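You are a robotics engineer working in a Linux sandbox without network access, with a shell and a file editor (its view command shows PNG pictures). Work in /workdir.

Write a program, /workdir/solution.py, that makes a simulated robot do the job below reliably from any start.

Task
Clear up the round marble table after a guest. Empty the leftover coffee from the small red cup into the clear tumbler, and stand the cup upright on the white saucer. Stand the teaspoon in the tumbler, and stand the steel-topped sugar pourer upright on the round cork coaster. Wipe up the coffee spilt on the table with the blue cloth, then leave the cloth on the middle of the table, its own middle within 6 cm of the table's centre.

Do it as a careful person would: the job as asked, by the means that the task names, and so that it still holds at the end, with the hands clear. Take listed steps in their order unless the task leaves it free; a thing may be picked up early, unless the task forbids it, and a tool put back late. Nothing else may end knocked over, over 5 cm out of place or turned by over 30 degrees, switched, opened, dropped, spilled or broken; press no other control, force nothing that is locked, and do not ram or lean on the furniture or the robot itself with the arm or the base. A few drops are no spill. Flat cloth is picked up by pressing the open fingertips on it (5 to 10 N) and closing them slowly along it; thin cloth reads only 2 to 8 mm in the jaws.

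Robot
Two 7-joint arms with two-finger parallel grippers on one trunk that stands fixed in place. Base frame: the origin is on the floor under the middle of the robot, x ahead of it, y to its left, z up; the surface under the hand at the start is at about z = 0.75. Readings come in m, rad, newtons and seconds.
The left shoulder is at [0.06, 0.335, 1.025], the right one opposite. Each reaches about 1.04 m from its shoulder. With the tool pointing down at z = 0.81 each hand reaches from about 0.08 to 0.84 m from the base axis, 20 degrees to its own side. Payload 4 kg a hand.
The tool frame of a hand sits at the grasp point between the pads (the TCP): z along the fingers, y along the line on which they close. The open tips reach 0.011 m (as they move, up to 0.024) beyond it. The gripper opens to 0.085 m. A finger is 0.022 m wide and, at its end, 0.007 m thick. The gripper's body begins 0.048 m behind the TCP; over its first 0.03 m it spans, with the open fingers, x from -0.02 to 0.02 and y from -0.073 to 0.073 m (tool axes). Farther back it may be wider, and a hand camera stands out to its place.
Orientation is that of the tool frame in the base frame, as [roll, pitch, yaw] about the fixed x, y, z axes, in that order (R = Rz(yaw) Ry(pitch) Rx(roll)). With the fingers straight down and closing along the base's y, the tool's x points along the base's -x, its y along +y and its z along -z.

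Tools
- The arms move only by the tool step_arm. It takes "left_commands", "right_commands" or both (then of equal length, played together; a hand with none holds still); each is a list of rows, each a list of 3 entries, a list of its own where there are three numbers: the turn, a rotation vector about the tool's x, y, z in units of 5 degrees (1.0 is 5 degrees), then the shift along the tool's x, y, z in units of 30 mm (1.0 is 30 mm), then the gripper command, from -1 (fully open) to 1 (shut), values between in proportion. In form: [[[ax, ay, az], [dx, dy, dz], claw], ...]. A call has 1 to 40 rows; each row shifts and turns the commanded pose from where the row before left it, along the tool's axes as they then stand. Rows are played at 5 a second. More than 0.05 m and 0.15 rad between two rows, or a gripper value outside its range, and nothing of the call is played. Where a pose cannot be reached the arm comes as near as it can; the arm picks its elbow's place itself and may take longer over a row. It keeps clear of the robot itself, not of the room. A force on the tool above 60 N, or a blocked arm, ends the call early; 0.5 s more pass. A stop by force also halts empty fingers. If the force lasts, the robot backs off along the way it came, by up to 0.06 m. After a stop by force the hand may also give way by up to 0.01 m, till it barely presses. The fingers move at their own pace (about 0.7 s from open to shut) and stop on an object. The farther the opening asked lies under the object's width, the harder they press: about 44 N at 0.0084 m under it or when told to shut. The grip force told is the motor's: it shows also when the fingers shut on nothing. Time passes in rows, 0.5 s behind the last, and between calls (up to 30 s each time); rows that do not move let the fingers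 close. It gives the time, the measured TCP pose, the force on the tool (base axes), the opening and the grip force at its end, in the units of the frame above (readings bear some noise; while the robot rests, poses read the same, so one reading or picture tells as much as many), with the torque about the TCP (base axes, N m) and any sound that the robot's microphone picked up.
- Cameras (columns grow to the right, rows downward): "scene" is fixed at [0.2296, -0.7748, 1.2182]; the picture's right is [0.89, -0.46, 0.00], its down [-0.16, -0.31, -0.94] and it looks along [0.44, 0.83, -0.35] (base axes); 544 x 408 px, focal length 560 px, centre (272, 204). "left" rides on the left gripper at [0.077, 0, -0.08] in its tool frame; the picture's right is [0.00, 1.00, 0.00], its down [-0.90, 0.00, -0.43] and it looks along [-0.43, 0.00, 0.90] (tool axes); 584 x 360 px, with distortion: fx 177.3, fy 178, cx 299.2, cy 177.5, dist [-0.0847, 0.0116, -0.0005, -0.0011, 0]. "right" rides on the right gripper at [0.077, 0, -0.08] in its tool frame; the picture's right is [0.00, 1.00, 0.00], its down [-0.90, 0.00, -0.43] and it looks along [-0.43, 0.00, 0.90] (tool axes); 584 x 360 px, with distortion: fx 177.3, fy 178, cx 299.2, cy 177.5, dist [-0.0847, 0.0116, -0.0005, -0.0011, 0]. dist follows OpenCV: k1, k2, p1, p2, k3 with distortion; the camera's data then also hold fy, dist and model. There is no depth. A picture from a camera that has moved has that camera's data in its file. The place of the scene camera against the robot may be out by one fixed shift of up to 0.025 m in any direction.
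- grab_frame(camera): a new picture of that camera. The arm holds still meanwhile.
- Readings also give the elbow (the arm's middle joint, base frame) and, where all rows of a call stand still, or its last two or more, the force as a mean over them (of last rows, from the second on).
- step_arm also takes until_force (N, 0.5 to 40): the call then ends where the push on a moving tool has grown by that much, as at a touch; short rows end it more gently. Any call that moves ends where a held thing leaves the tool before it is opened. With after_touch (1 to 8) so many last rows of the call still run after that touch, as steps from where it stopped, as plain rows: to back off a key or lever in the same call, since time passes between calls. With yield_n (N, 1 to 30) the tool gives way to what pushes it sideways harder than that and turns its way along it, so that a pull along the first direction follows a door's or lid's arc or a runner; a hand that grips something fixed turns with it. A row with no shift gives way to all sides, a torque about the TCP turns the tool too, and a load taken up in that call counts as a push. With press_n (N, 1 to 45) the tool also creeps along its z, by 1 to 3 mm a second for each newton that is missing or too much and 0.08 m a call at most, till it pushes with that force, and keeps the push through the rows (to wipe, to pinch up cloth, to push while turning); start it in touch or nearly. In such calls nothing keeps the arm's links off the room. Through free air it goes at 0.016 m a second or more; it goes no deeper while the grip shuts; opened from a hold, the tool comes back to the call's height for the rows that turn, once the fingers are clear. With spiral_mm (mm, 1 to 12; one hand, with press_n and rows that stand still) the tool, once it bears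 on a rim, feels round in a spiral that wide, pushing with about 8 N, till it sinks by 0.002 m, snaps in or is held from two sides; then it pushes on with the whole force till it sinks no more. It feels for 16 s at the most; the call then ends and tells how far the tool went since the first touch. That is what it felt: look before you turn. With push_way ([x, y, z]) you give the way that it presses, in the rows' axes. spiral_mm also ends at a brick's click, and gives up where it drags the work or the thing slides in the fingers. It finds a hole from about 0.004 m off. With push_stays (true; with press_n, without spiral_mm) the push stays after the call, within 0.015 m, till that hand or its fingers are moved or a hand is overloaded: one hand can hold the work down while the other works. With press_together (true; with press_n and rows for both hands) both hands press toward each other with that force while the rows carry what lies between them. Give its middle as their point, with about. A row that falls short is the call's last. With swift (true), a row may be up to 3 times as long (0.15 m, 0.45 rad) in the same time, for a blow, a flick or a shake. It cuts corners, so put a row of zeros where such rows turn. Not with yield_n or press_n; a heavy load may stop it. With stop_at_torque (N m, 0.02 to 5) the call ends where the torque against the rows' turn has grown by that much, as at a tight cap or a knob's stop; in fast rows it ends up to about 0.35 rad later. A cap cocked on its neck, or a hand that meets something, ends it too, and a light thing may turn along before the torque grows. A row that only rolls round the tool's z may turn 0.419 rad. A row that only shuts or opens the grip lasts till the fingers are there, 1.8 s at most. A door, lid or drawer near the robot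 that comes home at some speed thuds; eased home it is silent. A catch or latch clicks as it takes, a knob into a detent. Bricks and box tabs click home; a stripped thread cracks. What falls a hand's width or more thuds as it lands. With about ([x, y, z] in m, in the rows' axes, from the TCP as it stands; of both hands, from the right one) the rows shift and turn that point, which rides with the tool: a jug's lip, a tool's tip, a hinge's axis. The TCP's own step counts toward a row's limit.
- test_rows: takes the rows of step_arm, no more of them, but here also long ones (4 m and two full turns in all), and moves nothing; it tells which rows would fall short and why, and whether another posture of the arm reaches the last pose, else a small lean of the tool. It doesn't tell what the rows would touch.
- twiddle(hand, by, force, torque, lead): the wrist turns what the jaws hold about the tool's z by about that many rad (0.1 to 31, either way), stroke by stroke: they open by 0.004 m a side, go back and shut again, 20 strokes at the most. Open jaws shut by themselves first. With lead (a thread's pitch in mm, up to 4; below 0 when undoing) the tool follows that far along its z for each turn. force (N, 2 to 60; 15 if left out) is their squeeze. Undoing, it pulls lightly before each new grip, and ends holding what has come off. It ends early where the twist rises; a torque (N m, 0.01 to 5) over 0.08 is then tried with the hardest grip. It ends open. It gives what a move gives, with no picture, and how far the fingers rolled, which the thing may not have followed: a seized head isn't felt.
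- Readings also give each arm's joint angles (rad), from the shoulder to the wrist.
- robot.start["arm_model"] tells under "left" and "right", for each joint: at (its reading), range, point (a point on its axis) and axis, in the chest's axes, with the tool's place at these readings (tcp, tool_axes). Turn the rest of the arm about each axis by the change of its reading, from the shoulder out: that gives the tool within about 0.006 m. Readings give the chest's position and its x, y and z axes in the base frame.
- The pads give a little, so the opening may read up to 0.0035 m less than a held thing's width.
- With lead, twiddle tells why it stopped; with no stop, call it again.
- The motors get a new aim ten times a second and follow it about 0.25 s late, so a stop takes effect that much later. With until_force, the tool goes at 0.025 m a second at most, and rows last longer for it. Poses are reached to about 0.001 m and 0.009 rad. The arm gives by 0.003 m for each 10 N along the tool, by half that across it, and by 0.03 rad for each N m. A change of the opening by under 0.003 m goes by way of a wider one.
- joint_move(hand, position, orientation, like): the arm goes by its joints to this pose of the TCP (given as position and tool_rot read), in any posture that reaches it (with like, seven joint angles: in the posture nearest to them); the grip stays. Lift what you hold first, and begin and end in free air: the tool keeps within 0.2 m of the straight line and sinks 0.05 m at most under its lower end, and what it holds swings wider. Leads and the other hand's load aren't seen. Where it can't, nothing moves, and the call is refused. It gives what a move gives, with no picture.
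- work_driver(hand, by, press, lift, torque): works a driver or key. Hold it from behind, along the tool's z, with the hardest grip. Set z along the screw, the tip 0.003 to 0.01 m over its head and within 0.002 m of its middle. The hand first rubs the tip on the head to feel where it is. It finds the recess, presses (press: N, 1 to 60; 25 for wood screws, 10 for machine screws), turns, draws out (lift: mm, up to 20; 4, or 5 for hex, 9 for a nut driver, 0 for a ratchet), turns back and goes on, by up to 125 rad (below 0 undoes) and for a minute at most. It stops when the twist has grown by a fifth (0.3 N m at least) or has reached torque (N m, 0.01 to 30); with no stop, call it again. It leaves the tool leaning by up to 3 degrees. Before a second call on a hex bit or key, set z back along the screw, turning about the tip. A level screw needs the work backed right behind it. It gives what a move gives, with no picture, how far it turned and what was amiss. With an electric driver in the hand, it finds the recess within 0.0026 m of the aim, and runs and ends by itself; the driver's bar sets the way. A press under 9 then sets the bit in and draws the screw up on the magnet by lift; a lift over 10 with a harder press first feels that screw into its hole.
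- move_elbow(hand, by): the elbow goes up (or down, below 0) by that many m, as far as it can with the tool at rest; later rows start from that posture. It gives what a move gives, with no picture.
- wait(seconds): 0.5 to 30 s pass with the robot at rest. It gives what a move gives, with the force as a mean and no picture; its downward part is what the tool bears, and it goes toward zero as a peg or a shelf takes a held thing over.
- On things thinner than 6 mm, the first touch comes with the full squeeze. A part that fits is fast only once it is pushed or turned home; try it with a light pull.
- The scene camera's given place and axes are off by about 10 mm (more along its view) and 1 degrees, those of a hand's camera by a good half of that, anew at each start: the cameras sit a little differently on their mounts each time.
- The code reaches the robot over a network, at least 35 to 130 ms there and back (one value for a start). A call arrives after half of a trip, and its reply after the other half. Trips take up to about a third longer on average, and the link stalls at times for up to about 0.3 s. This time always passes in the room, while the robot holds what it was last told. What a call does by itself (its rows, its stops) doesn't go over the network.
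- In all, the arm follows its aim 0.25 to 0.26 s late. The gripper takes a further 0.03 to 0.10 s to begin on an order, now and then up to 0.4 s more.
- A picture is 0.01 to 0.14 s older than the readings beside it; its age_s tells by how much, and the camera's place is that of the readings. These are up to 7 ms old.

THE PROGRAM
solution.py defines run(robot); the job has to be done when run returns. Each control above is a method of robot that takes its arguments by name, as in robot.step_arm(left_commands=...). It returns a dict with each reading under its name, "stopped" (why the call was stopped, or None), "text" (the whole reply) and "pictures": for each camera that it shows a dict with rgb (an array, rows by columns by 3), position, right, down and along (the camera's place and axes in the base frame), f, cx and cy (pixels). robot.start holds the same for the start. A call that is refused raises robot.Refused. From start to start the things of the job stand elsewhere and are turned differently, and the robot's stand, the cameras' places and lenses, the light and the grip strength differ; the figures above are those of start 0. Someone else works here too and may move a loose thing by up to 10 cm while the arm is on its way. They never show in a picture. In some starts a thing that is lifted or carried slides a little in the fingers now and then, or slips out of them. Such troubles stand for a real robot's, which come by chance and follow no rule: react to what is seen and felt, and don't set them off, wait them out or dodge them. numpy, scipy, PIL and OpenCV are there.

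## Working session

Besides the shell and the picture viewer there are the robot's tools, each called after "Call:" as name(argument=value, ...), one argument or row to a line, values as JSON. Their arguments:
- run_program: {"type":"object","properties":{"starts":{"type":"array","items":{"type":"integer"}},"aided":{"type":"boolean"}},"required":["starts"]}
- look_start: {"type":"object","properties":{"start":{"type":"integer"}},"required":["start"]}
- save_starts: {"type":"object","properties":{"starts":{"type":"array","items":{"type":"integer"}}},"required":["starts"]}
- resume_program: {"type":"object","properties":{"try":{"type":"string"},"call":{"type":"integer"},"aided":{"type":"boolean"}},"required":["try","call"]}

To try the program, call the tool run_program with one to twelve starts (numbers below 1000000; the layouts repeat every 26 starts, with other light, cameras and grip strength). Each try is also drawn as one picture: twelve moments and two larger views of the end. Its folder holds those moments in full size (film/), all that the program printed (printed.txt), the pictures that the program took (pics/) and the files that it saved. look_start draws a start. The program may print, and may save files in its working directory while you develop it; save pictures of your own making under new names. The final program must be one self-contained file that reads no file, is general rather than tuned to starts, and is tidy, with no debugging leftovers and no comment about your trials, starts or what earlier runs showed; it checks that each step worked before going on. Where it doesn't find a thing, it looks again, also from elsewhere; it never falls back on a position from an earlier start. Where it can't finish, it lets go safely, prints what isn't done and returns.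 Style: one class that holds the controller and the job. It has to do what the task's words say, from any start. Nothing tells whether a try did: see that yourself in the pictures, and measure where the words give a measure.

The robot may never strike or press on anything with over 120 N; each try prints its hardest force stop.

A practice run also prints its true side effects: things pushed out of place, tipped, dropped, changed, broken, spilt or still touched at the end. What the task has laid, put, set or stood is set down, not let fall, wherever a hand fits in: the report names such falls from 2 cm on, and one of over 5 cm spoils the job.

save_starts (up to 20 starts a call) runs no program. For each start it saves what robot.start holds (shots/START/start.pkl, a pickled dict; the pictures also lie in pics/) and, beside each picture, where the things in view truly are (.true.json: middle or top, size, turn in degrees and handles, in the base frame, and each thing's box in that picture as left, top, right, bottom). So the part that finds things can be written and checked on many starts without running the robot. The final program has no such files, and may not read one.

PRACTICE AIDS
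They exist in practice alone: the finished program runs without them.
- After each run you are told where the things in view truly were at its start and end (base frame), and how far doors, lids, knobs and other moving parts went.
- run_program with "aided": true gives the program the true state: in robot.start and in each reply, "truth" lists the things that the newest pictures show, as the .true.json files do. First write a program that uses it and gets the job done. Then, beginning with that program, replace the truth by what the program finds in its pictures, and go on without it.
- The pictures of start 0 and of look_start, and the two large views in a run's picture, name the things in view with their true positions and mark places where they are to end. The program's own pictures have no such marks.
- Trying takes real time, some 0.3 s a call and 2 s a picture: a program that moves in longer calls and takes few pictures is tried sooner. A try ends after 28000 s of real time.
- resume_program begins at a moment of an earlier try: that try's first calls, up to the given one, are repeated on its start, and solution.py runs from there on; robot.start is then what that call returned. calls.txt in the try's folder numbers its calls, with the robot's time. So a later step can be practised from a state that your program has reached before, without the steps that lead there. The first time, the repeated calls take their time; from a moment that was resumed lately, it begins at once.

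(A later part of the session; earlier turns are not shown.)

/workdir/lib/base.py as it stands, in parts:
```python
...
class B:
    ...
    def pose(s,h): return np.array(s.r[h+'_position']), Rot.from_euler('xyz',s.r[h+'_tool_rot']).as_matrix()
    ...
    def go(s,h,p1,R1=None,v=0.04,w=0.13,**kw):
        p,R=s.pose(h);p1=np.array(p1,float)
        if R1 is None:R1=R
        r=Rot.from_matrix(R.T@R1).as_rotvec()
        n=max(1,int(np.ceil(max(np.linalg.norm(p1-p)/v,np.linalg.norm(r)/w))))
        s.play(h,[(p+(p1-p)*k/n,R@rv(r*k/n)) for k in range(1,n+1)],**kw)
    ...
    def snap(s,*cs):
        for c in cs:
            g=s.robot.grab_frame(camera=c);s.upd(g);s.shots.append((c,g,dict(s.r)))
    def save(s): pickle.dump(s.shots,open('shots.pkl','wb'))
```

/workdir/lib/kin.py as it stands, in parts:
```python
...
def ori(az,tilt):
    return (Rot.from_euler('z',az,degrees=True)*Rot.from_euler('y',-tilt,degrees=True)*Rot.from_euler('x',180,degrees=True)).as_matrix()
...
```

Call:
run_program(
  starts=[4,0,2],
  aided=true,
)

```text
start 4: the program ran to its end; ended at 126 s after 104 calls; force stops 0; side effects: none; picture: runs/008_start4/film.png
truly, at the start (base frame, m): espresso cup middle [0.56, -0.219, 0.778], turned 151.0 degrees; tumbler middle [0.525, 0.02, 0.796], turned 153.0 degrees; saucer middle [0.736, -0.184, 0.76], turned -169.0 degrees; teaspoon middle [0.384, -0.136, 0.757], turned -163.0 degrees; sugar pourer middle [0.61, 0.323, 0.817], turned -61.0 degrees; coaster middle [0.688, 0.148, 0.753], turned 74.0 degrees; microfibre cloth middle [0.426, 0.197, 0.757]; round marble table top [0.603, 0.05, 0.75], turned -90.0 degrees
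truly, at the end (base frame, m): espresso cup middle [0.56, -0.219, 0.778], turned 151.0 degrees; tumbler middle [0.525, 0.02, 0.796], turned 153.0 degrees; saucer middle [0.736, -0.184, 0.76], turned -169.0 degrees; teaspoon middle [0.397, -0.154, 0.757], turned -109.0 degrees; sugar pourer middle [0.61, 0.323, 0.817], turned -61.0 degrees; coaster middle [0.688, 0.148, 0.753], turned 74.0 degrees; microfibre cloth middle [0.426, 0.197, 0.757]; round marble table top [0.603, 0.05, 0.75], turned -90.0 degrees
127.0 18 [0.746, 0.769] 0.0301 0.0
right t 105.3 p [ 0.4121 -0.1185  0.7807] err [ 0.      0.0006 -0.0003] [-0.0036 -0.004  -0.003 ] F [-0.6, -0.4, 0.3] M [0.01, -0.01, -0.02] w 0.0301 0.1  q [0.679, 0.646, 0.206, 1.977, -0.251, 0.543, 0.623] []
right t 106.7 p [ 0.4116 -0.1198  0.7737] err [-0.0005 -0.0007  0.0177] [-0.0036 -0.004  -0.003 ] F [-1.0, 0.0, 0.3] M [-0.03, -0.02, -0.01] w 0.0301 0.0 stopped in row 4 (right hand): the force on the tool changed by as much as  q [0.672, 0.66, 0.199, 1.984, -0.255, 0.52, 0.628] []
right t 107.4 p [ 0.4118 -0.1196  0.7747] err [0.0002 0.0002 0.0005] [0.0086 0.002  0.005 ] F [0.4, 0.0, 0.0] M [-0.01, 0.0, 0.0] w 0.0301 0.2  q [0.689, 0.658, 0.209, 1.984, -0.243, 0.52, 0.62] []
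right grip 0.0 -> 0.0082 24.0 F [0.5, 0.1, 2.3] [0.4121, -0.1194, 0.7755] None
right t 110.1 p [ 0.4121 -0.1198  0.8145] err [ 0.     -0.0004 -0.001 ] [0. 0. 0.] F [-0.3, -0.5, -0.5] M [-0.01, -0.04, -0.01] w 0.0026 18.4  q [0.712, 0.571, 0.239, 1.96, -0.206, 0.63, 0.588] []
wait [0.3, -0.1, -0.2] [0.0, -0.02, -0.03] 0.0026
   SPOON up4 [-0.0119 -0.016  -0.0202] [0.391, -0.153, 0.796] -117.0 95 [0.775, 0.817] 0.0026 18.8
right t 114.5 p [ 0.413  -0.1204  0.9154] err [ 0.0009 -0.001  -0.0001] [0. 0. 0.] F [-0.1, -0.9, 0.1] M [0.01, 0.01, 0.02] w 0.0026 18.6  q [0.744, 0.391, 0.278, 1.838, -0.12, 0.927, 0.517] []
wait [0.2, -0.2, 0.4] [-0.03, -0.02, 0.04] 0.0026
right t 119.2 p [ 0.4126 -0.1191  0.9567] err [ 0.0005  0.0003 -0.0188] [ 0.0029 -0.408   0.0026] F [-1.0, 0.2, -0.1] M [0.0, 0.0, 0.01] w 0.0026 19.1  q [0.829, 0.981, 0.372, 0.976, 0.044, 2.053, 0.454] []
   SPOON turned [-0.0166 -0.0229  0.0033] [0.392, -0.152, 0.976] -110.0 85 [0.91, 1.042] 0.0026 19.1
right t 121.2 p [ 0.412  -0.1188  0.9156] err [-0.0001  0.0006  0.0001] [-0.0006 -0.001  -0.    ] F [-1.0, -0.2, -0.3] M [-0.02, -0.02, -0.01] w 0.0026 18.5  q [0.764, 0.391, 0.307, 1.838, -0.147, 0.932, 0.534] []
right t 123.1 p [ 0.4128 -0.1188  0.7784] err [0.0007 0.0006 0.0009] [ 0.0002  0.003  -0.    ] F [0.6, 0.6, 3.6] M [-0.09, 0.04, 0.0] w 0.0026 18.1  q [0.695, 0.653, 0.225, 1.974, -0.265, 0.545, 0.639] []
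right grip 0.03 -> 0.03 0.0 F [-0.3, 0.1, 0.3] [0.4129, -0.119, 0.7779] None
right t 126.2 p [ 0.4121 -0.1217  0.8753] err [ 0.     -0.0023 -0.0002] [-0.    -0.002  0.   ] F [0.4, -0.1, 0.8] M [-0.01, 0.0, 0.03] w 0.03 0.0  q [0.754, 0.454, 0.312, 1.904, -0.195, 0.808, 0.588] []
   SPOON end [-0.0081 -0.0143 -0.1183] [0.397, -0.154, 0.757] -109.0 18 [0.746, 0.769] 0.03 0.0

start 0: the program ran to its end; ended at 129 s after 107 calls; force stops 0; side effects: none; picture: runs/008_start0/film.png
truly, at the start (base frame, m): espresso cup middle [0.608, -0.295, 0.778], turned 150.0 degrees; tumbler middle [0.618, -0.113, 0.796], turned 118.0 degrees; saucer middle [0.773, -0.195, 0.76], turned -6.0 degrees; teaspoon middle [0.461, -0.126, 0.757], turned -157.0 degrees; sugar pourer middle [0.739, 0.284, 0.817], turned -174.0 degrees; coaster middle [0.611, 0.222, 0.753], turned 6.0 degrees; microfibre cloth middle [0.426, 0.197, 0.757]; round marble table top [0.603, 0.05, 0.75], turned -90.0 degrees
truly, at the end (base frame, m): espresso cup middle [0.608, -0.295, 0.778], turned 150.0 degrees; tumbler middle [0.618, -0.113, 0.796], turned 118.0 degrees; saucer middle [0.773, -0.195, 0.76], turned -6.0 degrees; teaspoon middle [0.461, -0.124, 0.757], turned -163.0 degrees; sugar pourer middle [0.739, 0.284, 0.817], turned -174.0 degrees; coaster middle [0.611, 0.222, 0.753], turned 6.0 degrees; microfibre cloth middle [0.426, 0.197, 0.757]; round marble table top [0.603, 0.05, 0.75], turned -90.0 degrees; bamboo lid middle [0.85, 0.05, 0.834], turned -90.0 degrees; tissue middle [0.846, 0.05, 0.818]; tissue box middle [0.85, 0.05, 0.791], turned -90.0 degrees
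 0.0299 0.1
right t 108.5 p [ 0.4983 -0.1105  0.7805] err [ 0.0004 -0.0006 -0.0005] [-0.0016  0.      0.0002] F [-0.1, -0.7, -0.6] M [0.0, -0.04, 0.03] w 0.0299 0.1  q [0.559, 0.756, 0.155, 1.695, -0.168, 0.705, 0.328] []
right t 110.1 p [ 0.4987 -0.1101  0.7737] err [ 0.0008 -0.0002  0.0177] [-0.0016 -0.002   0.0002] F [-0.6, -0.1, 0.7] M [-0.01, -0.01, 0.03] w 0.0299 0.0 stopped in row 5 (right hand): the force on the tool changed by as much as  q [0.557, 0.77, 0.15, 1.696, -0.169, 0.688, 0.328] []
right t 110.9 p [ 0.4987 -0.1101  0.7737] err [ 0.      0.     -0.0005] [-0.0016 -0.002   0.0002] F [-0.1, 0.1, 0.4] M [0.0, -0.02, -0.01] w 0.0299 0.1  q [0.555, 0.768, 0.15, 1.696, -0.169, 0.688, 0.33] []
right grip 0.0 -> 0.0025 38.7 F [0.2, 1.0, 2.3] [0.4988, -0.1098, 0.7756] None
right t 113.7 p [ 0.4983 -0.1103  0.8142] err [-0.0005 -0.0005 -0.0014] [ 0.     0.001 -0.   ] F [-0.7, 0.1, -0.6] M [-0.04, -0.05, 0.01] w 0.0025 38.4  q [0.562, 0.695, 0.161, 1.676, -0.15, 0.78, 0.314] []
wait [-0.1, -0.3, -0.1] [-0.01, -0.05, 0.02] 0.0025
   SPOON up4 [-0.0161 -0.0126 -0.0159] [0.465, -0.132, 0.8] -153.0 87 [0.778, 0.823] 0.0025 37.7
right t 118.2 p [ 0.4992 -0.11    0.9159] err [ 0.0004 -0.0002  0.0003] [0. 0. 0.] F [0.8, 0.6, -0.4] M [-0.04, -0.03, -0.01] w 0.0025 37.7  q [0.572, 0.548, 0.176, 1.555, -0.108, 1.045, 0.278] []
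wait [0.5, 0.3, 0.2] [0.0, -0.03, -0.01] 0.0025
right t 122.6 p [ 0.4993 -0.1096  0.9445] err [ 0.0005  0.0002 -0.0311] [ 0.0045 -0.666   0.0047] F [0.3, -0.5, 0.7] M [-0.04, -0.03, -0.01] w 0.0025 38.3  q [0.572, 1.031, 0.199, 0.691, -0.037, 2.047, 0.23] []
   SPOON turned [-0.0203 -0.0154 -0.0005] [0.466, -0.131, 0.957] -156.0 81 [0.899, 1.015] 0.0025 38.3
right t 124.3 p [ 0.498  -0.11    0.9162] err [-0.0008 -0.0002  0.0006] [ 0.0006  0.     -0.0018] F [-0.7, 0.3, -0.6] M [0.02, -0.04, 0.0] w 0.0025 37.9  q [0.564, 0.546, 0.159, 1.559, -0.094, 1.045, 0.264] []
right t 126.3 p [ 0.4985 -0.1098  0.7774] err [-0.0003  0.     -0.0002] [-0.    -0.     0.002] F [0.0, -0.5, -0.4] M [0.03, -0.02, 0.02] w 0.0025 37.7  q [0.536, 0.761, 0.115, 1.693, -0.124, 0.695, 0.288] []
right grip 0.03 -> 0.03 0.1 F [-0.1, -0.1, -0.3] [0.4983, -0.1098, 0.7777] None
right t 129.3 p [ 0.4994 -0.111   0.8753] err [ 0.0006 -0.0012 -0.0003] [ 0.    -0.002 -0.   ] F [0.0, -0.2, 0.0] M [0.01, -0.02, 0.03] w 0.03 0.1  q [0.543, 0.6, 0.129, 1.613, -0.091, 0.934, 0.264] []
   SPOON end [-0.0194 -0.007  -0.1183] [0.461, -0.124, 0.757] -163.0 0 [0.75, 0.764] 0.03 0.1

start 2: the program ran to its end; ended at 135 s after 107 calls; force stops 0; side effects: none; picture: runs/008_start2/film.png
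truly, at the start (base frame, m): espresso cup middle [0.634, -0.175, 0.778], turned -125.0 degrees; tumbler middle [0.518, 0.043, 0.796], turned -151.0 degrees; saucer middle [0.685, -0.026, 0.76], turned -176.0 degrees; teaspoon middle [0.484, -0.103, 0.757], turned 137.0 degrees; sugar pourer middle [0.785, 0.439, 0.817], turned -5.0 degrees; coaster middle [0.723, 0.198, 0.753], turned -50.0 degrees; microfibre cloth middle [0.476, 0.247, 0.757]; round marble table top [0.653, 0.1, 0.75], turned -90.0 degrees
truly, at the end (base frame, m): espresso cup middle [0.634, -0.175, 0.778], turned -125.0 degrees; tumbler middle [0.518, 0.043, 0.796], turned -151.0 degrees; saucer middle [0.685, -0.026, 0.76], turned -176.0 degrees; teaspoon middle [0.477, -0.104, 0.758], turned 124.0 degrees; sugar pourer middle [0.785, 0.439, 0.817], turned -5.0 degrees; coaster middle [0.723, 0.198, 0.753], turned -50.0 degrees; microfibre cloth middle [0.476, 0.247, 0.757]; round marble table top [0.653, 0.1, 0.75], turned -90.0 degrees
ht t 113.6 p [ 0.5023 -0.1375  0.7808] err [-0.0001 -0.0013 -0.0002] [ 0.0056 -0.003   0.0074] F [-0.8, 0.0, 0.2] M [0.01, 0.0, 0.01] w 0.0299 0.0  q [0.515, 0.747, 0.162, 1.717, -0.166, 0.696, -1.237] []
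right t 115.2 p [ 0.5017 -0.138   0.7735] err [-0.0007 -0.0018  0.0175] [-0.0016  0.002   0.0064] F [-0.3, 1.1, 0.9] M [0.0, 0.02, 0.0] w 0.0299 0.2 stopped in row 5 (right hand): the force on the tool changed by as much as  q [0.506, 0.756, 0.155, 1.73, -0.175, 0.668, -1.227] []
right t 115.9 p [ 0.501  -0.139   0.7735] err [-0.0007 -0.001  -0.0005] [-0.0016  0.002  -0.0016] F [0.5, 0.3, 0.2] M [-0.05, 0.0, -0.01] w 0.0299 0.1  q [0.506, 0.754, 0.157, 1.733, -0.178, 0.667, -1.232] []
right grip 0.0 -> 0.0084 27.8 F [-0.2, -0.1, -0.4] [0.5011, -0.1388, 0.7746] None
right t 118.6 p [ 0.4998 -0.1388  0.815 ] err [-0.0013  0.      0.0004] [-0.    -0.002  0.   ] F [0.7, -0.6, -0.5] M [-0.03, -0.02, 0.01] w 0.0084 27.7  q [0.522, 0.677, 0.176, 1.714, -0.161, 0.764, -1.246] []
wait [-0.8, -0.5, -0.7] [0.0, 0.0, 0.0] 0.0084
   SPOON up4 [-0.0123  0.0186 -0.0152] [0.478, -0.104, 0.799] 123.0 176 [0.787, 0.81] 0.0084 28.2
right t 122.8 p [ 0.5011 -0.1386  0.9155] err [0.     0.0002 0.0009] [-0.    -0.002  0.   ] F [-0.2, -0.2, 0.2] M [-0.04, 0.03, 0.03] w 0.0084 27.8  q [0.541, 0.529, 0.208, 1.597, -0.122, 1.028, -1.278] []
wait [-0.5, -0.4, 0.3] [-0.04, -0.03, 0.02] 0.0084
right t 127.9 p [ 0.5013 -0.1383  0.9738] err [ 0.0002  0.0005 -0.0008] [-0.0102 -0.003   0.0001] F [0.3, -1.5, -0.4] M [0.02, -0.03, -0.01] w 0.0084 27.9  q [-0.169, 1.025, -0.155, 1.199, -0.827, 1.831, -0.768] []
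   SPOON turned [-0.0113  0.0173  0.0172] [0.487, -0.115, 1.009] 122.0 108 [0.941, 1.078] 0.0084 27.9
right t 130.5 p [ 0.5003 -0.1394  0.9151] err [-0.0008 -0.0006  0.0005] [-0.0026 -0.002   0.0084] F [0.2, 0.7, -0.4] M [-0.04, -0.05, -0.01] w 0.0084 27.9  q [0.543, 0.527, 0.206, 1.6, -0.12, 1.025, -1.271] []
right t 132.4 p [ 0.5005 -0.1391  0.7744] err [-0.0006 -0.0003 -0.0022] [0.002 0.004 0.001] F [0.7, 0.9, -1.0] M [-0.02, 0.04, 0.0] w 0.0084 27.5  q [0.511, 0.752, 0.164, 1.735, -0.182, 0.67, -1.216] []
right grip 0.03 -> 0.0297 0.0 F [0.4, 0.6, -0.5] [0.5004, -0.1391, 0.7743] None
right t 134.9 p [ 0.5003 -0.1397  0.8752] err [-0.0008 -0.0009  0.0006] [-0.001 -0.002  0.   ] F [0.4, 0.3, -0.2] M [0.0, 0.0, -0.03] w 0.0297 0.0  q [0.539, 0.581, 0.204, 1.655, -0.141, 0.92, -1.25] []
   SPOON end [-0.0123  0.0187 -0.1162] [0.477, -0.104, 0.758] 124.0 176 [0.747, 0.769] 0.0297 0.0
```

```bash
cd /workdir/runs; for d in $(ls -d 008*); do echo $d; grep -E "SPOON|=====|grip 0.0 |wait|held" $d/printed.txt | sed -e 's/^wait.*\]/wait/; s/ err.*stopped/ stopped/; s/ F .*//' | cut -c1-130; done
```

```text
008_start0
   SPOON start [ 0.0299  0.1326 -0.2921] [0.461, -0.126, 0.757] -157.0 0 [0.75, 0.764] 0.0855 0.1
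===== -0.03
   SPOON at 0.10 [-0.0108 -0.004  -0.1197] [0.461, -0.126, 0.757] -157.0 0 [0.75, 0.764] 0.0304 0.1
   SPOON at 0.03 [-0.0111 -0.0032 -0.0488] [0.461, -0.126, 0.757] -157.0 0 [0.75, 0.764] 0.0304 0.1
right grip 0.0 -> 0.0084 43.7
wait 0.0084
   SPOON up4 [-0.0093 -0.0046 -0.0173] [0.46, -0.125, 0.797] -156.0 0 [0.79, 0.804] 0.0084 44.2
wait 0.0084
   SPOON turned [-0.0173 -0.0076 -0.0077] [0.457, -0.127, 0.951] -156.0 37 [0.903, 0.999] 0.0084 43.5
   SPOON end [-0.0096 -0.0027 -0.117 ] [0.46, -0.124, 0.757] -157.0 3 [0.749, 0.765] 0.0301 0.2
===== -0.04
   SPOON at 0.10 [-0.0186 -0.008  -0.1185] [0.46, -0.124, 0.757] -157.0 3 [0.749, 0.765] 0.0301 0.0
   SPOON at 0.03 [-0.0183 -0.0082 -0.0491] [0.46, -0.124, 0.757] -157.0 3 [0.749, 0.765] 0.0301 0.1
right grip 0.0 -> 0.0074 44.1
wait 0.0026
   SPOON up4 [-0.0199 -0.0086 -0.0188] [0.461, -0.127, 0.797] -148.0 92 [0.775, 0.819] 0.0026 38.6
wait 0.0026
   SPOON turned [-0.0267 -0.0108 -0.0025] [0.459, -0.128, 0.956] -145.0 85 [0.899, 1.014] 0.0026 38.4
   SPOON end [-0.0178 -0.0144 -0.1195] [0.467, -0.135, 0.757] -139.0 13 [0.747, 0.768] 0.0296 0.1
===== -0.03
   SPOON at 0.10 [-0.0095 -0.0075 -0.1191] [0.467, -0.135, 0.757] -139.0 13 [0.747, 0.768] 0.0296 0.0
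   SPOON at 0.03 [-0.0089 -0.0074 -0.0497] [0.467, -0.135, 0.757] -139.0 13 [0.747, 0.768] 0.0296 0.1
right grip 0.0 -> 0.0085 43.1
wait 0.0085
   SPOON up4 [-0.0079 -0.0068 -0.0172] [0.466, -0.134, 0.797] -142.0 14 [0.786, 0.808] 0.0085 43.8
wait 0.0085
   SPOON turned [-0.0144 -0.0129 -0.0072] [0.463, -0.137, 0.951] -142.0 39 [0.9, 1.002] 0.0085 43.2
   SPOON end [-0.008  -0.0049 -0.1171] [0.466, -0.134, 0.757] -141.0 13 [0.747, 0.768] 0.03 0.1
===== -0.02
   SPOON at 0.10 [-0.001  -0.0005 -0.1185] [0.466, -0.134, 0.757] -141.0 13 [0.747, 0.768] 0.03 0.0
   SPOON at 0.03 [ 0.      0.0008 -0.0484] [0.466, -0.134, 0.757] -141.0 13 [0.747, 0.768] 0.03 0.0
right grip 0.0 -> 0.0075 43.0
wait 0.0075
   SPOON up4 [-0.0005 -0.0003 -0.0177] [0.466, -0.134, 0.797] -143.0 12 [0.786, 0.807] 0.0075 43.0
wait 0.0075
   SPOON turned [-0.0087 -0.0072 -0.0126] [0.461, -0.138, 0.946] -143.0 41 [0.895, 0.998] 0.0075 43.4
   SPOON end [ 0.0008 -0.0014 -0.1177] [0.466, -0.134, 0.757] -143.0 13 [0.747, 0.768] 0.0299 0.0
===== -0.04
   SPOON at 0.10 [-0.0163 -0.0131 -0.1185] [0.466, -0.134, 0.757] -143.0 13 [0.747, 0.768] 0.0299 0.0
   SPOON at 0.03 [-0.0149 -0.0141 -0.0503] [0.466, -0.134, 0.757] -143.0 13 [0.747, 0.768] 0.0299 0.1
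right grip 0.0 -> 0.0025 38.7
wait 0.0025
   SPOON up4 [-0.0161 -0.0126 -0.0159] [0.465, -0.132, 0.8] -153.0 87 [0.778, 0.823] 0.0025 37.7
wait 0.0025
   SPOON turned [-0.0203 -0.0154 -0.0005] [0.466, -0.131, 0.957] -156.0 81 [0.899, 1.015] 0.0025 38.3
   SPOON end [-0.0194 -0.007  -0.1183] [0.461, -0.124, 0.757] -163.0 0 [0.75, 0.764] 0.03 0.1
008_start2
   SPOON start [ 0.0483  0.1353 -0.2931] [0.484, -0.103, 0.757] 137.0 0 [0.75, 0.764] 0.0853 0.0
===== -0.03
   SPOON at 0.10 [-0.0088  0.0067 -0.119 ] [0.484, -0.103, 0.757] 137.0 0 [0.75, 0.764] 0.0304 0.0
   SPOON at 0.03 [-0.0074  0.0055 -0.0489] [0.484, -0.103, 0.757] 137.0 0 [0.75, 0.764] 0.0304 0.0
right grip 0.0 -> 0.0086 27.7
wait 0.0086
   SPOON up4 [-0.0084  0.0083 -0.018 ] [0.484, -0.104, 0.796] 136.0 5 [0.787, 0.804] 0.0086 27.9
wait 0.0086
   SPOON turned [-0.0149  0.0139  0.0069] [0.489, -0.108, 1.002] 136.0 74 [0.932, 1.071] 0.0086 27.4
   SPOON end [-0.0098  0.0086 -0.1179] [0.482, -0.104, 0.757] 136.0 0 [0.75, 0.764] 0.03 0.0
===== -0.04
   SPOON at 0.10 [-0.0145  0.0154 -0.1188] [0.482, -0.104, 0.757] 136.0 0 [0.75, 0.764] 0.03 0.1
   SPOON at 0.03 [-0.0148  0.0136 -0.0491] [0.482, -0.104, 0.757] 136.0 0 [0.75, 0.764] 0.03 0.1
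right grip 0.0 -> 0.0087 27.3
wait 0.0087
   SPOON up4 [-0.0154  0.0146 -0.0177] [0.481, -0.105, 0.796] 137.0 5 [0.788, 0.805] 0.0087 27.9
wait 0.0022
   SPOON turned [-0.022   0.0207  0.0138] [0.484, -0.112, 1.008] 169.0 84 [0.936, 1.079] 0.0022 22.0
right t 55.2 p [ 0.5115 -0.1298  0.7792] stopped in row 7 (right hand): the held thing left the tool; the commanded  q [0.452, 0.7
   SPOON end [-0.0238  0.0123 -0.115 ] [0.479, -0.104, 0.758] 124.0 176 [0.747, 0.769] 0.0296 0.1
===== -0.03
   SPOON at 0.10 [-0.0057  0.0099 -0.1172] [0.479, -0.104, 0.758] 124.0 176 [0.747, 0.769] 0.0296 0.0
   SPOON at 0.03 [-0.0051  0.0091 -0.0488] [0.479, -0.104, 0.758] 124.0 176 [0.747, 0.769] 0.0296 0.0
right grip 0.0 -> 0.0076 27.7
wait 0.0076
   SPOON up4 [-0.0061  0.0085 -0.0144] [0.481, -0.103, 0.797] 124.0 176 [0.786, 0.808] 0.0076 27.8
wait 0.0076
   SPOON turned [-0.01    0.0138  0.006 ] [0.483, -0.109, 0.999] 125.0 108 [0.931, 1.068] 0.0076 27.8
   SPOON end [-0.0061  0.0083 -0.1143] [0.48, -0.104, 0.758] 124.0 176 [0.747, 0.769] 0.0298 0.0
===== -0.02
   SPOON at 0.10 [ 0.0002  0.0003 -0.1179] [0.48, -0.104, 0.758] 124.0 176 [0.747, 0.769] 0.0298 0.0
   SPOON at 0.03 [ 0.0001  0.0002 -0.0487] [0.48, -0.104, 0.758] 124.0 176 [0.747, 0.769] 0.0298 0.1
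right grip 0.0 -> 0.0076 27.7
wait 0.0076
   SPOON up4 [-0.001   0.0008 -0.0154] [0.481, -0.103, 0.797] 124.0 176 [0.786, 0.808] 0.0076 27.2
wait 0.0076
   SPOON turned [-0.0086  0.0117 -0.0039] [0.481, -0.102, 0.989] 124.0 108 [0.92, 1.057] 0.0076 28.1
   SPOON end [-0.0002 -0.0007 -0.115 ] [0.48, -0.103, 0.758] 124.0 176 [0.747, 0.769] 0.0299 0.0
===== -0.04
   SPOON at 0.10 [-0.011   0.0173 -0.1164] [0.48, -0.103, 0.758] 124.0 176 [0.747, 0.769] 0.0299 0.1
   SPOON at 0.03 [-0.0135  0.0162 -0.0471] [0.48, -0.103, 0.758] 124.0 176 [0.747, 0.769] 0.0299 0.0
right grip 0.0 -> 0.0084 27.8
wait 0.0084
   SPOON up4 [-0.0123  0.0186 -0.0152] [0.478, -0.104, 0.799] 123.0 176 [0.787, 0.81] 0.0084 28.2
wait 0.0084
   SPOON turned [-0.0113  0.0173  0.0172] [0.487, -0.115, 1.009] 122.0 108 [0.941, 1.078] 0.0084 27.9
   SPOON end [-0.0123  0.0187 -0.1162] [0.477, -0.104, 0.758] 124.0 176 [0.747, 0.769] 0.0297 0.0
008_start4
   SPOON start [-0.0491  0.1202 -0.2935] [0.384, -0.136, 0.757] -163.0 0 [0.75, 0.764] 0.0851 0.1
===== -0.03
   SPOON at 0.10 [-0.0105 -0.0032 -0.1182] [0.384, -0.136, 0.757] -163.0 0 [0.75, 0.764] 0.0298 0.0
   SPOON at 0.03 [-0.0107 -0.0032 -0.0473] [0.384, -0.136, 0.757] -163.0 0 [0.75, 0.764] 0.0298 0.0
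right grip 0.0 -> 0.0084 23.3
right t 14.4 p [ 0.4129 -0.1282  0.8146] stopped in row 5 (right hand): the held thing left the tool; the commanded  q [0.471, 0.5
wait 0.0001
   SPOON up4 [-0.0088 -0.0027 -0.0575] [0.385, -0.137, 0.757] -163.0 0 [0.75, 0.764] 0.0001 19.4
wait 0.0001
   SPOON end [-0.0099  0.     -0.1125] [0.385, -0.134, 0.757] -163.0 18 [0.746, 0.769] 0.03 0.1
===== -0.04
   SPOON at 0.10 [-0.0206 -0.0068 -0.1184] [0.385, -0.134, 0.757] -163.0 18 [0.746, 0.769] 0.03 0.0
   SPOON at 0.03 [-0.0213 -0.0071 -0.05  ] [0.385, -0.134, 0.757] -163.0 18 [0.746, 0.769] 0.03 0.0
right grip 0.0 -> 0.008 23.5
wait 0.0027
   SPOON up4 [-0.0211 -0.0057 -0.0203] [0.385, -0.136, 0.796] -154.0 92 [0.775, 0.817] 0.0027 18.5
wait 0.0027
   SPOON turned [-0.028  -0.0081  0.0017] [0.386, -0.136, 0.973] -149.0 85 [0.91, 1.037] 0.0027 19.0
   SPOON end [-0.0175 -0.0101 -0.1181] [0.389, -0.142, 0.757] -147.0 18 [0.746, 0.769] 0.0302 0.1
===== -0.03
   SPOON at 0.10 [-0.0101 -0.007  -0.1194] [0.389, -0.142, 0.757] -147.0 18 [0.746, 0.769] 0.0302 0.0
   SPOON at 0.03 [-0.0069 -0.0047 -0.0486] [0.389, -0.142, 0.757] -147.0 18 [0.746, 0.769] 0.0302 0.1
right grip 0.0 -> 0.0088 23.7
wait 0.0088
   SPOON up4 [-0.0104 -0.0066 -0.017 ] [0.389, -0.142, 0.797] -146.0 16 [0.785, 0.808] 0.0088 23.5
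wait 0.0088
   SPOON turned [-0.0184 -0.0111 -0.0029] [0.387, -0.143, 0.964] -145.0 49 [0.906, 1.023] 0.0088 23.9
   SPOON end [-0.0156 -0.0113 -0.1155] [0.39, -0.15, 0.757] -129.0 18 [0.746, 0.769] 0.0304 0.1
===== -0.02
   SPOON at 0.10 [-0.0002  0.0016 -0.1191] [0.39, -0.15, 0.757] -129.0 18 [0.746, 0.769] 0.0304 0.0
   SPOON at 0.03 [-0.0017 -0.0013 -0.0499] [0.39, -0.15, 0.757] -129.0 18 [0.746, 0.769] 0.0304 0.0
right grip 0.0 -> 0.0076 23.6
wait 0.0076
   SPOON up4 [ 0.0001  0.001  -0.0178] [0.39, -0.151, 0.796] -127.0 18 [0.785, 0.808] 0.0076 24.4
wait 0.0076
   SPOON turned [-0.0083 -0.0106 -0.0113] [0.387, -0.154, 0.963] -126.0 54 [0.901, 1.025] 0.0076 24.0
   SPOON end [-0.0031  0.     -0.1166] [0.388, -0.151, 0.757] -127.0 18 [0.746, 0.769] 0.0301 0.0
===== -0.04
   SPOON at 0.10 [-0.0122 -0.0148 -0.1192] [0.388, -0.151, 0.757] -127.0 18 [0.746, 0.769] 0.0301 0.0
   SPOON at 0.03 [-0.013  -0.0168 -0.0495] [0.388, -0.151, 0.757] -127.0 18 [0.746, 0.769] 0.0301 0.0
right grip 0.0 -> 0.0082 24.0
wait 0.0026
   SPOON up4 [-0.0119 -0.016  -0.0202] [0.391, -0.153, 0.796] -117.0 95 [0.775, 0.817] 0.0026 18.8
wait 0.0026
   SPOON turned [-0.0166 -0.0229  0.0033] [0.392, -0.152, 0.976] -110.0 85 [0.91, 1.042] 0.0026 19.1
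   SPOON end [-0.0081 -0.0143 -0.1183] [0.397, -0.154, 0.757] -109.0 18 [0.746, 0.769] 0.03 0.0
```

```bash
cd /workdir; cat > solution.py <<'E'
import sys;sys.path.insert(0,'/workdir/lib')
from base import *
def run(robot):
    b=B(robot);T=b.T
    for c in ('left','right','scene'): b.shots.append((c,{'pictures':{c:robot.start['pictures'][c]},'truth':robot.start['truth']},{k:v for k,v in robot.start.items() if k!='pictures'}))
    C=np.array(T['round marble table']['top'])
    for h,sg in (('right',-1),('left',1)):
        b.go(h,C+[-0.2,sg*0.1,0.27],ori(-sg*90,15),v=.045,w=.145);b.snap(h)
        b.go(h,C+[-0.04,sg*0.2,0.23],ori(-sg*10,35),v=.045,w=.145);b.snap(h)
        b.go(h,C+[-0.25,sg*0.12,0.22],ori(0,40),v=.045,w=.145);b.snap(h)
        R=ori(-sg*25,35)
        t=b.r['time_s'];q=b.r[h+'_joint angles']
        b.r=robot.joint_move(hand=h,position=[0.3,sg*0.42,1.05],orientation=list(Rot.from_matrix(R).as_euler('xyz')),like=[0.,-0.3,0,2.2,0,0.6,0.])
        print('JM',b.r['time_s']-t,q,b.r[h+'_joint angles'],b.pose(h)[0],b.r['stopped'],[l for l in b.r['text'].split('\n') if not l.startswith(('left_','right_','chest','time'))]);b.snap(h)
    b.save()
E
```

```text
(no output)
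```

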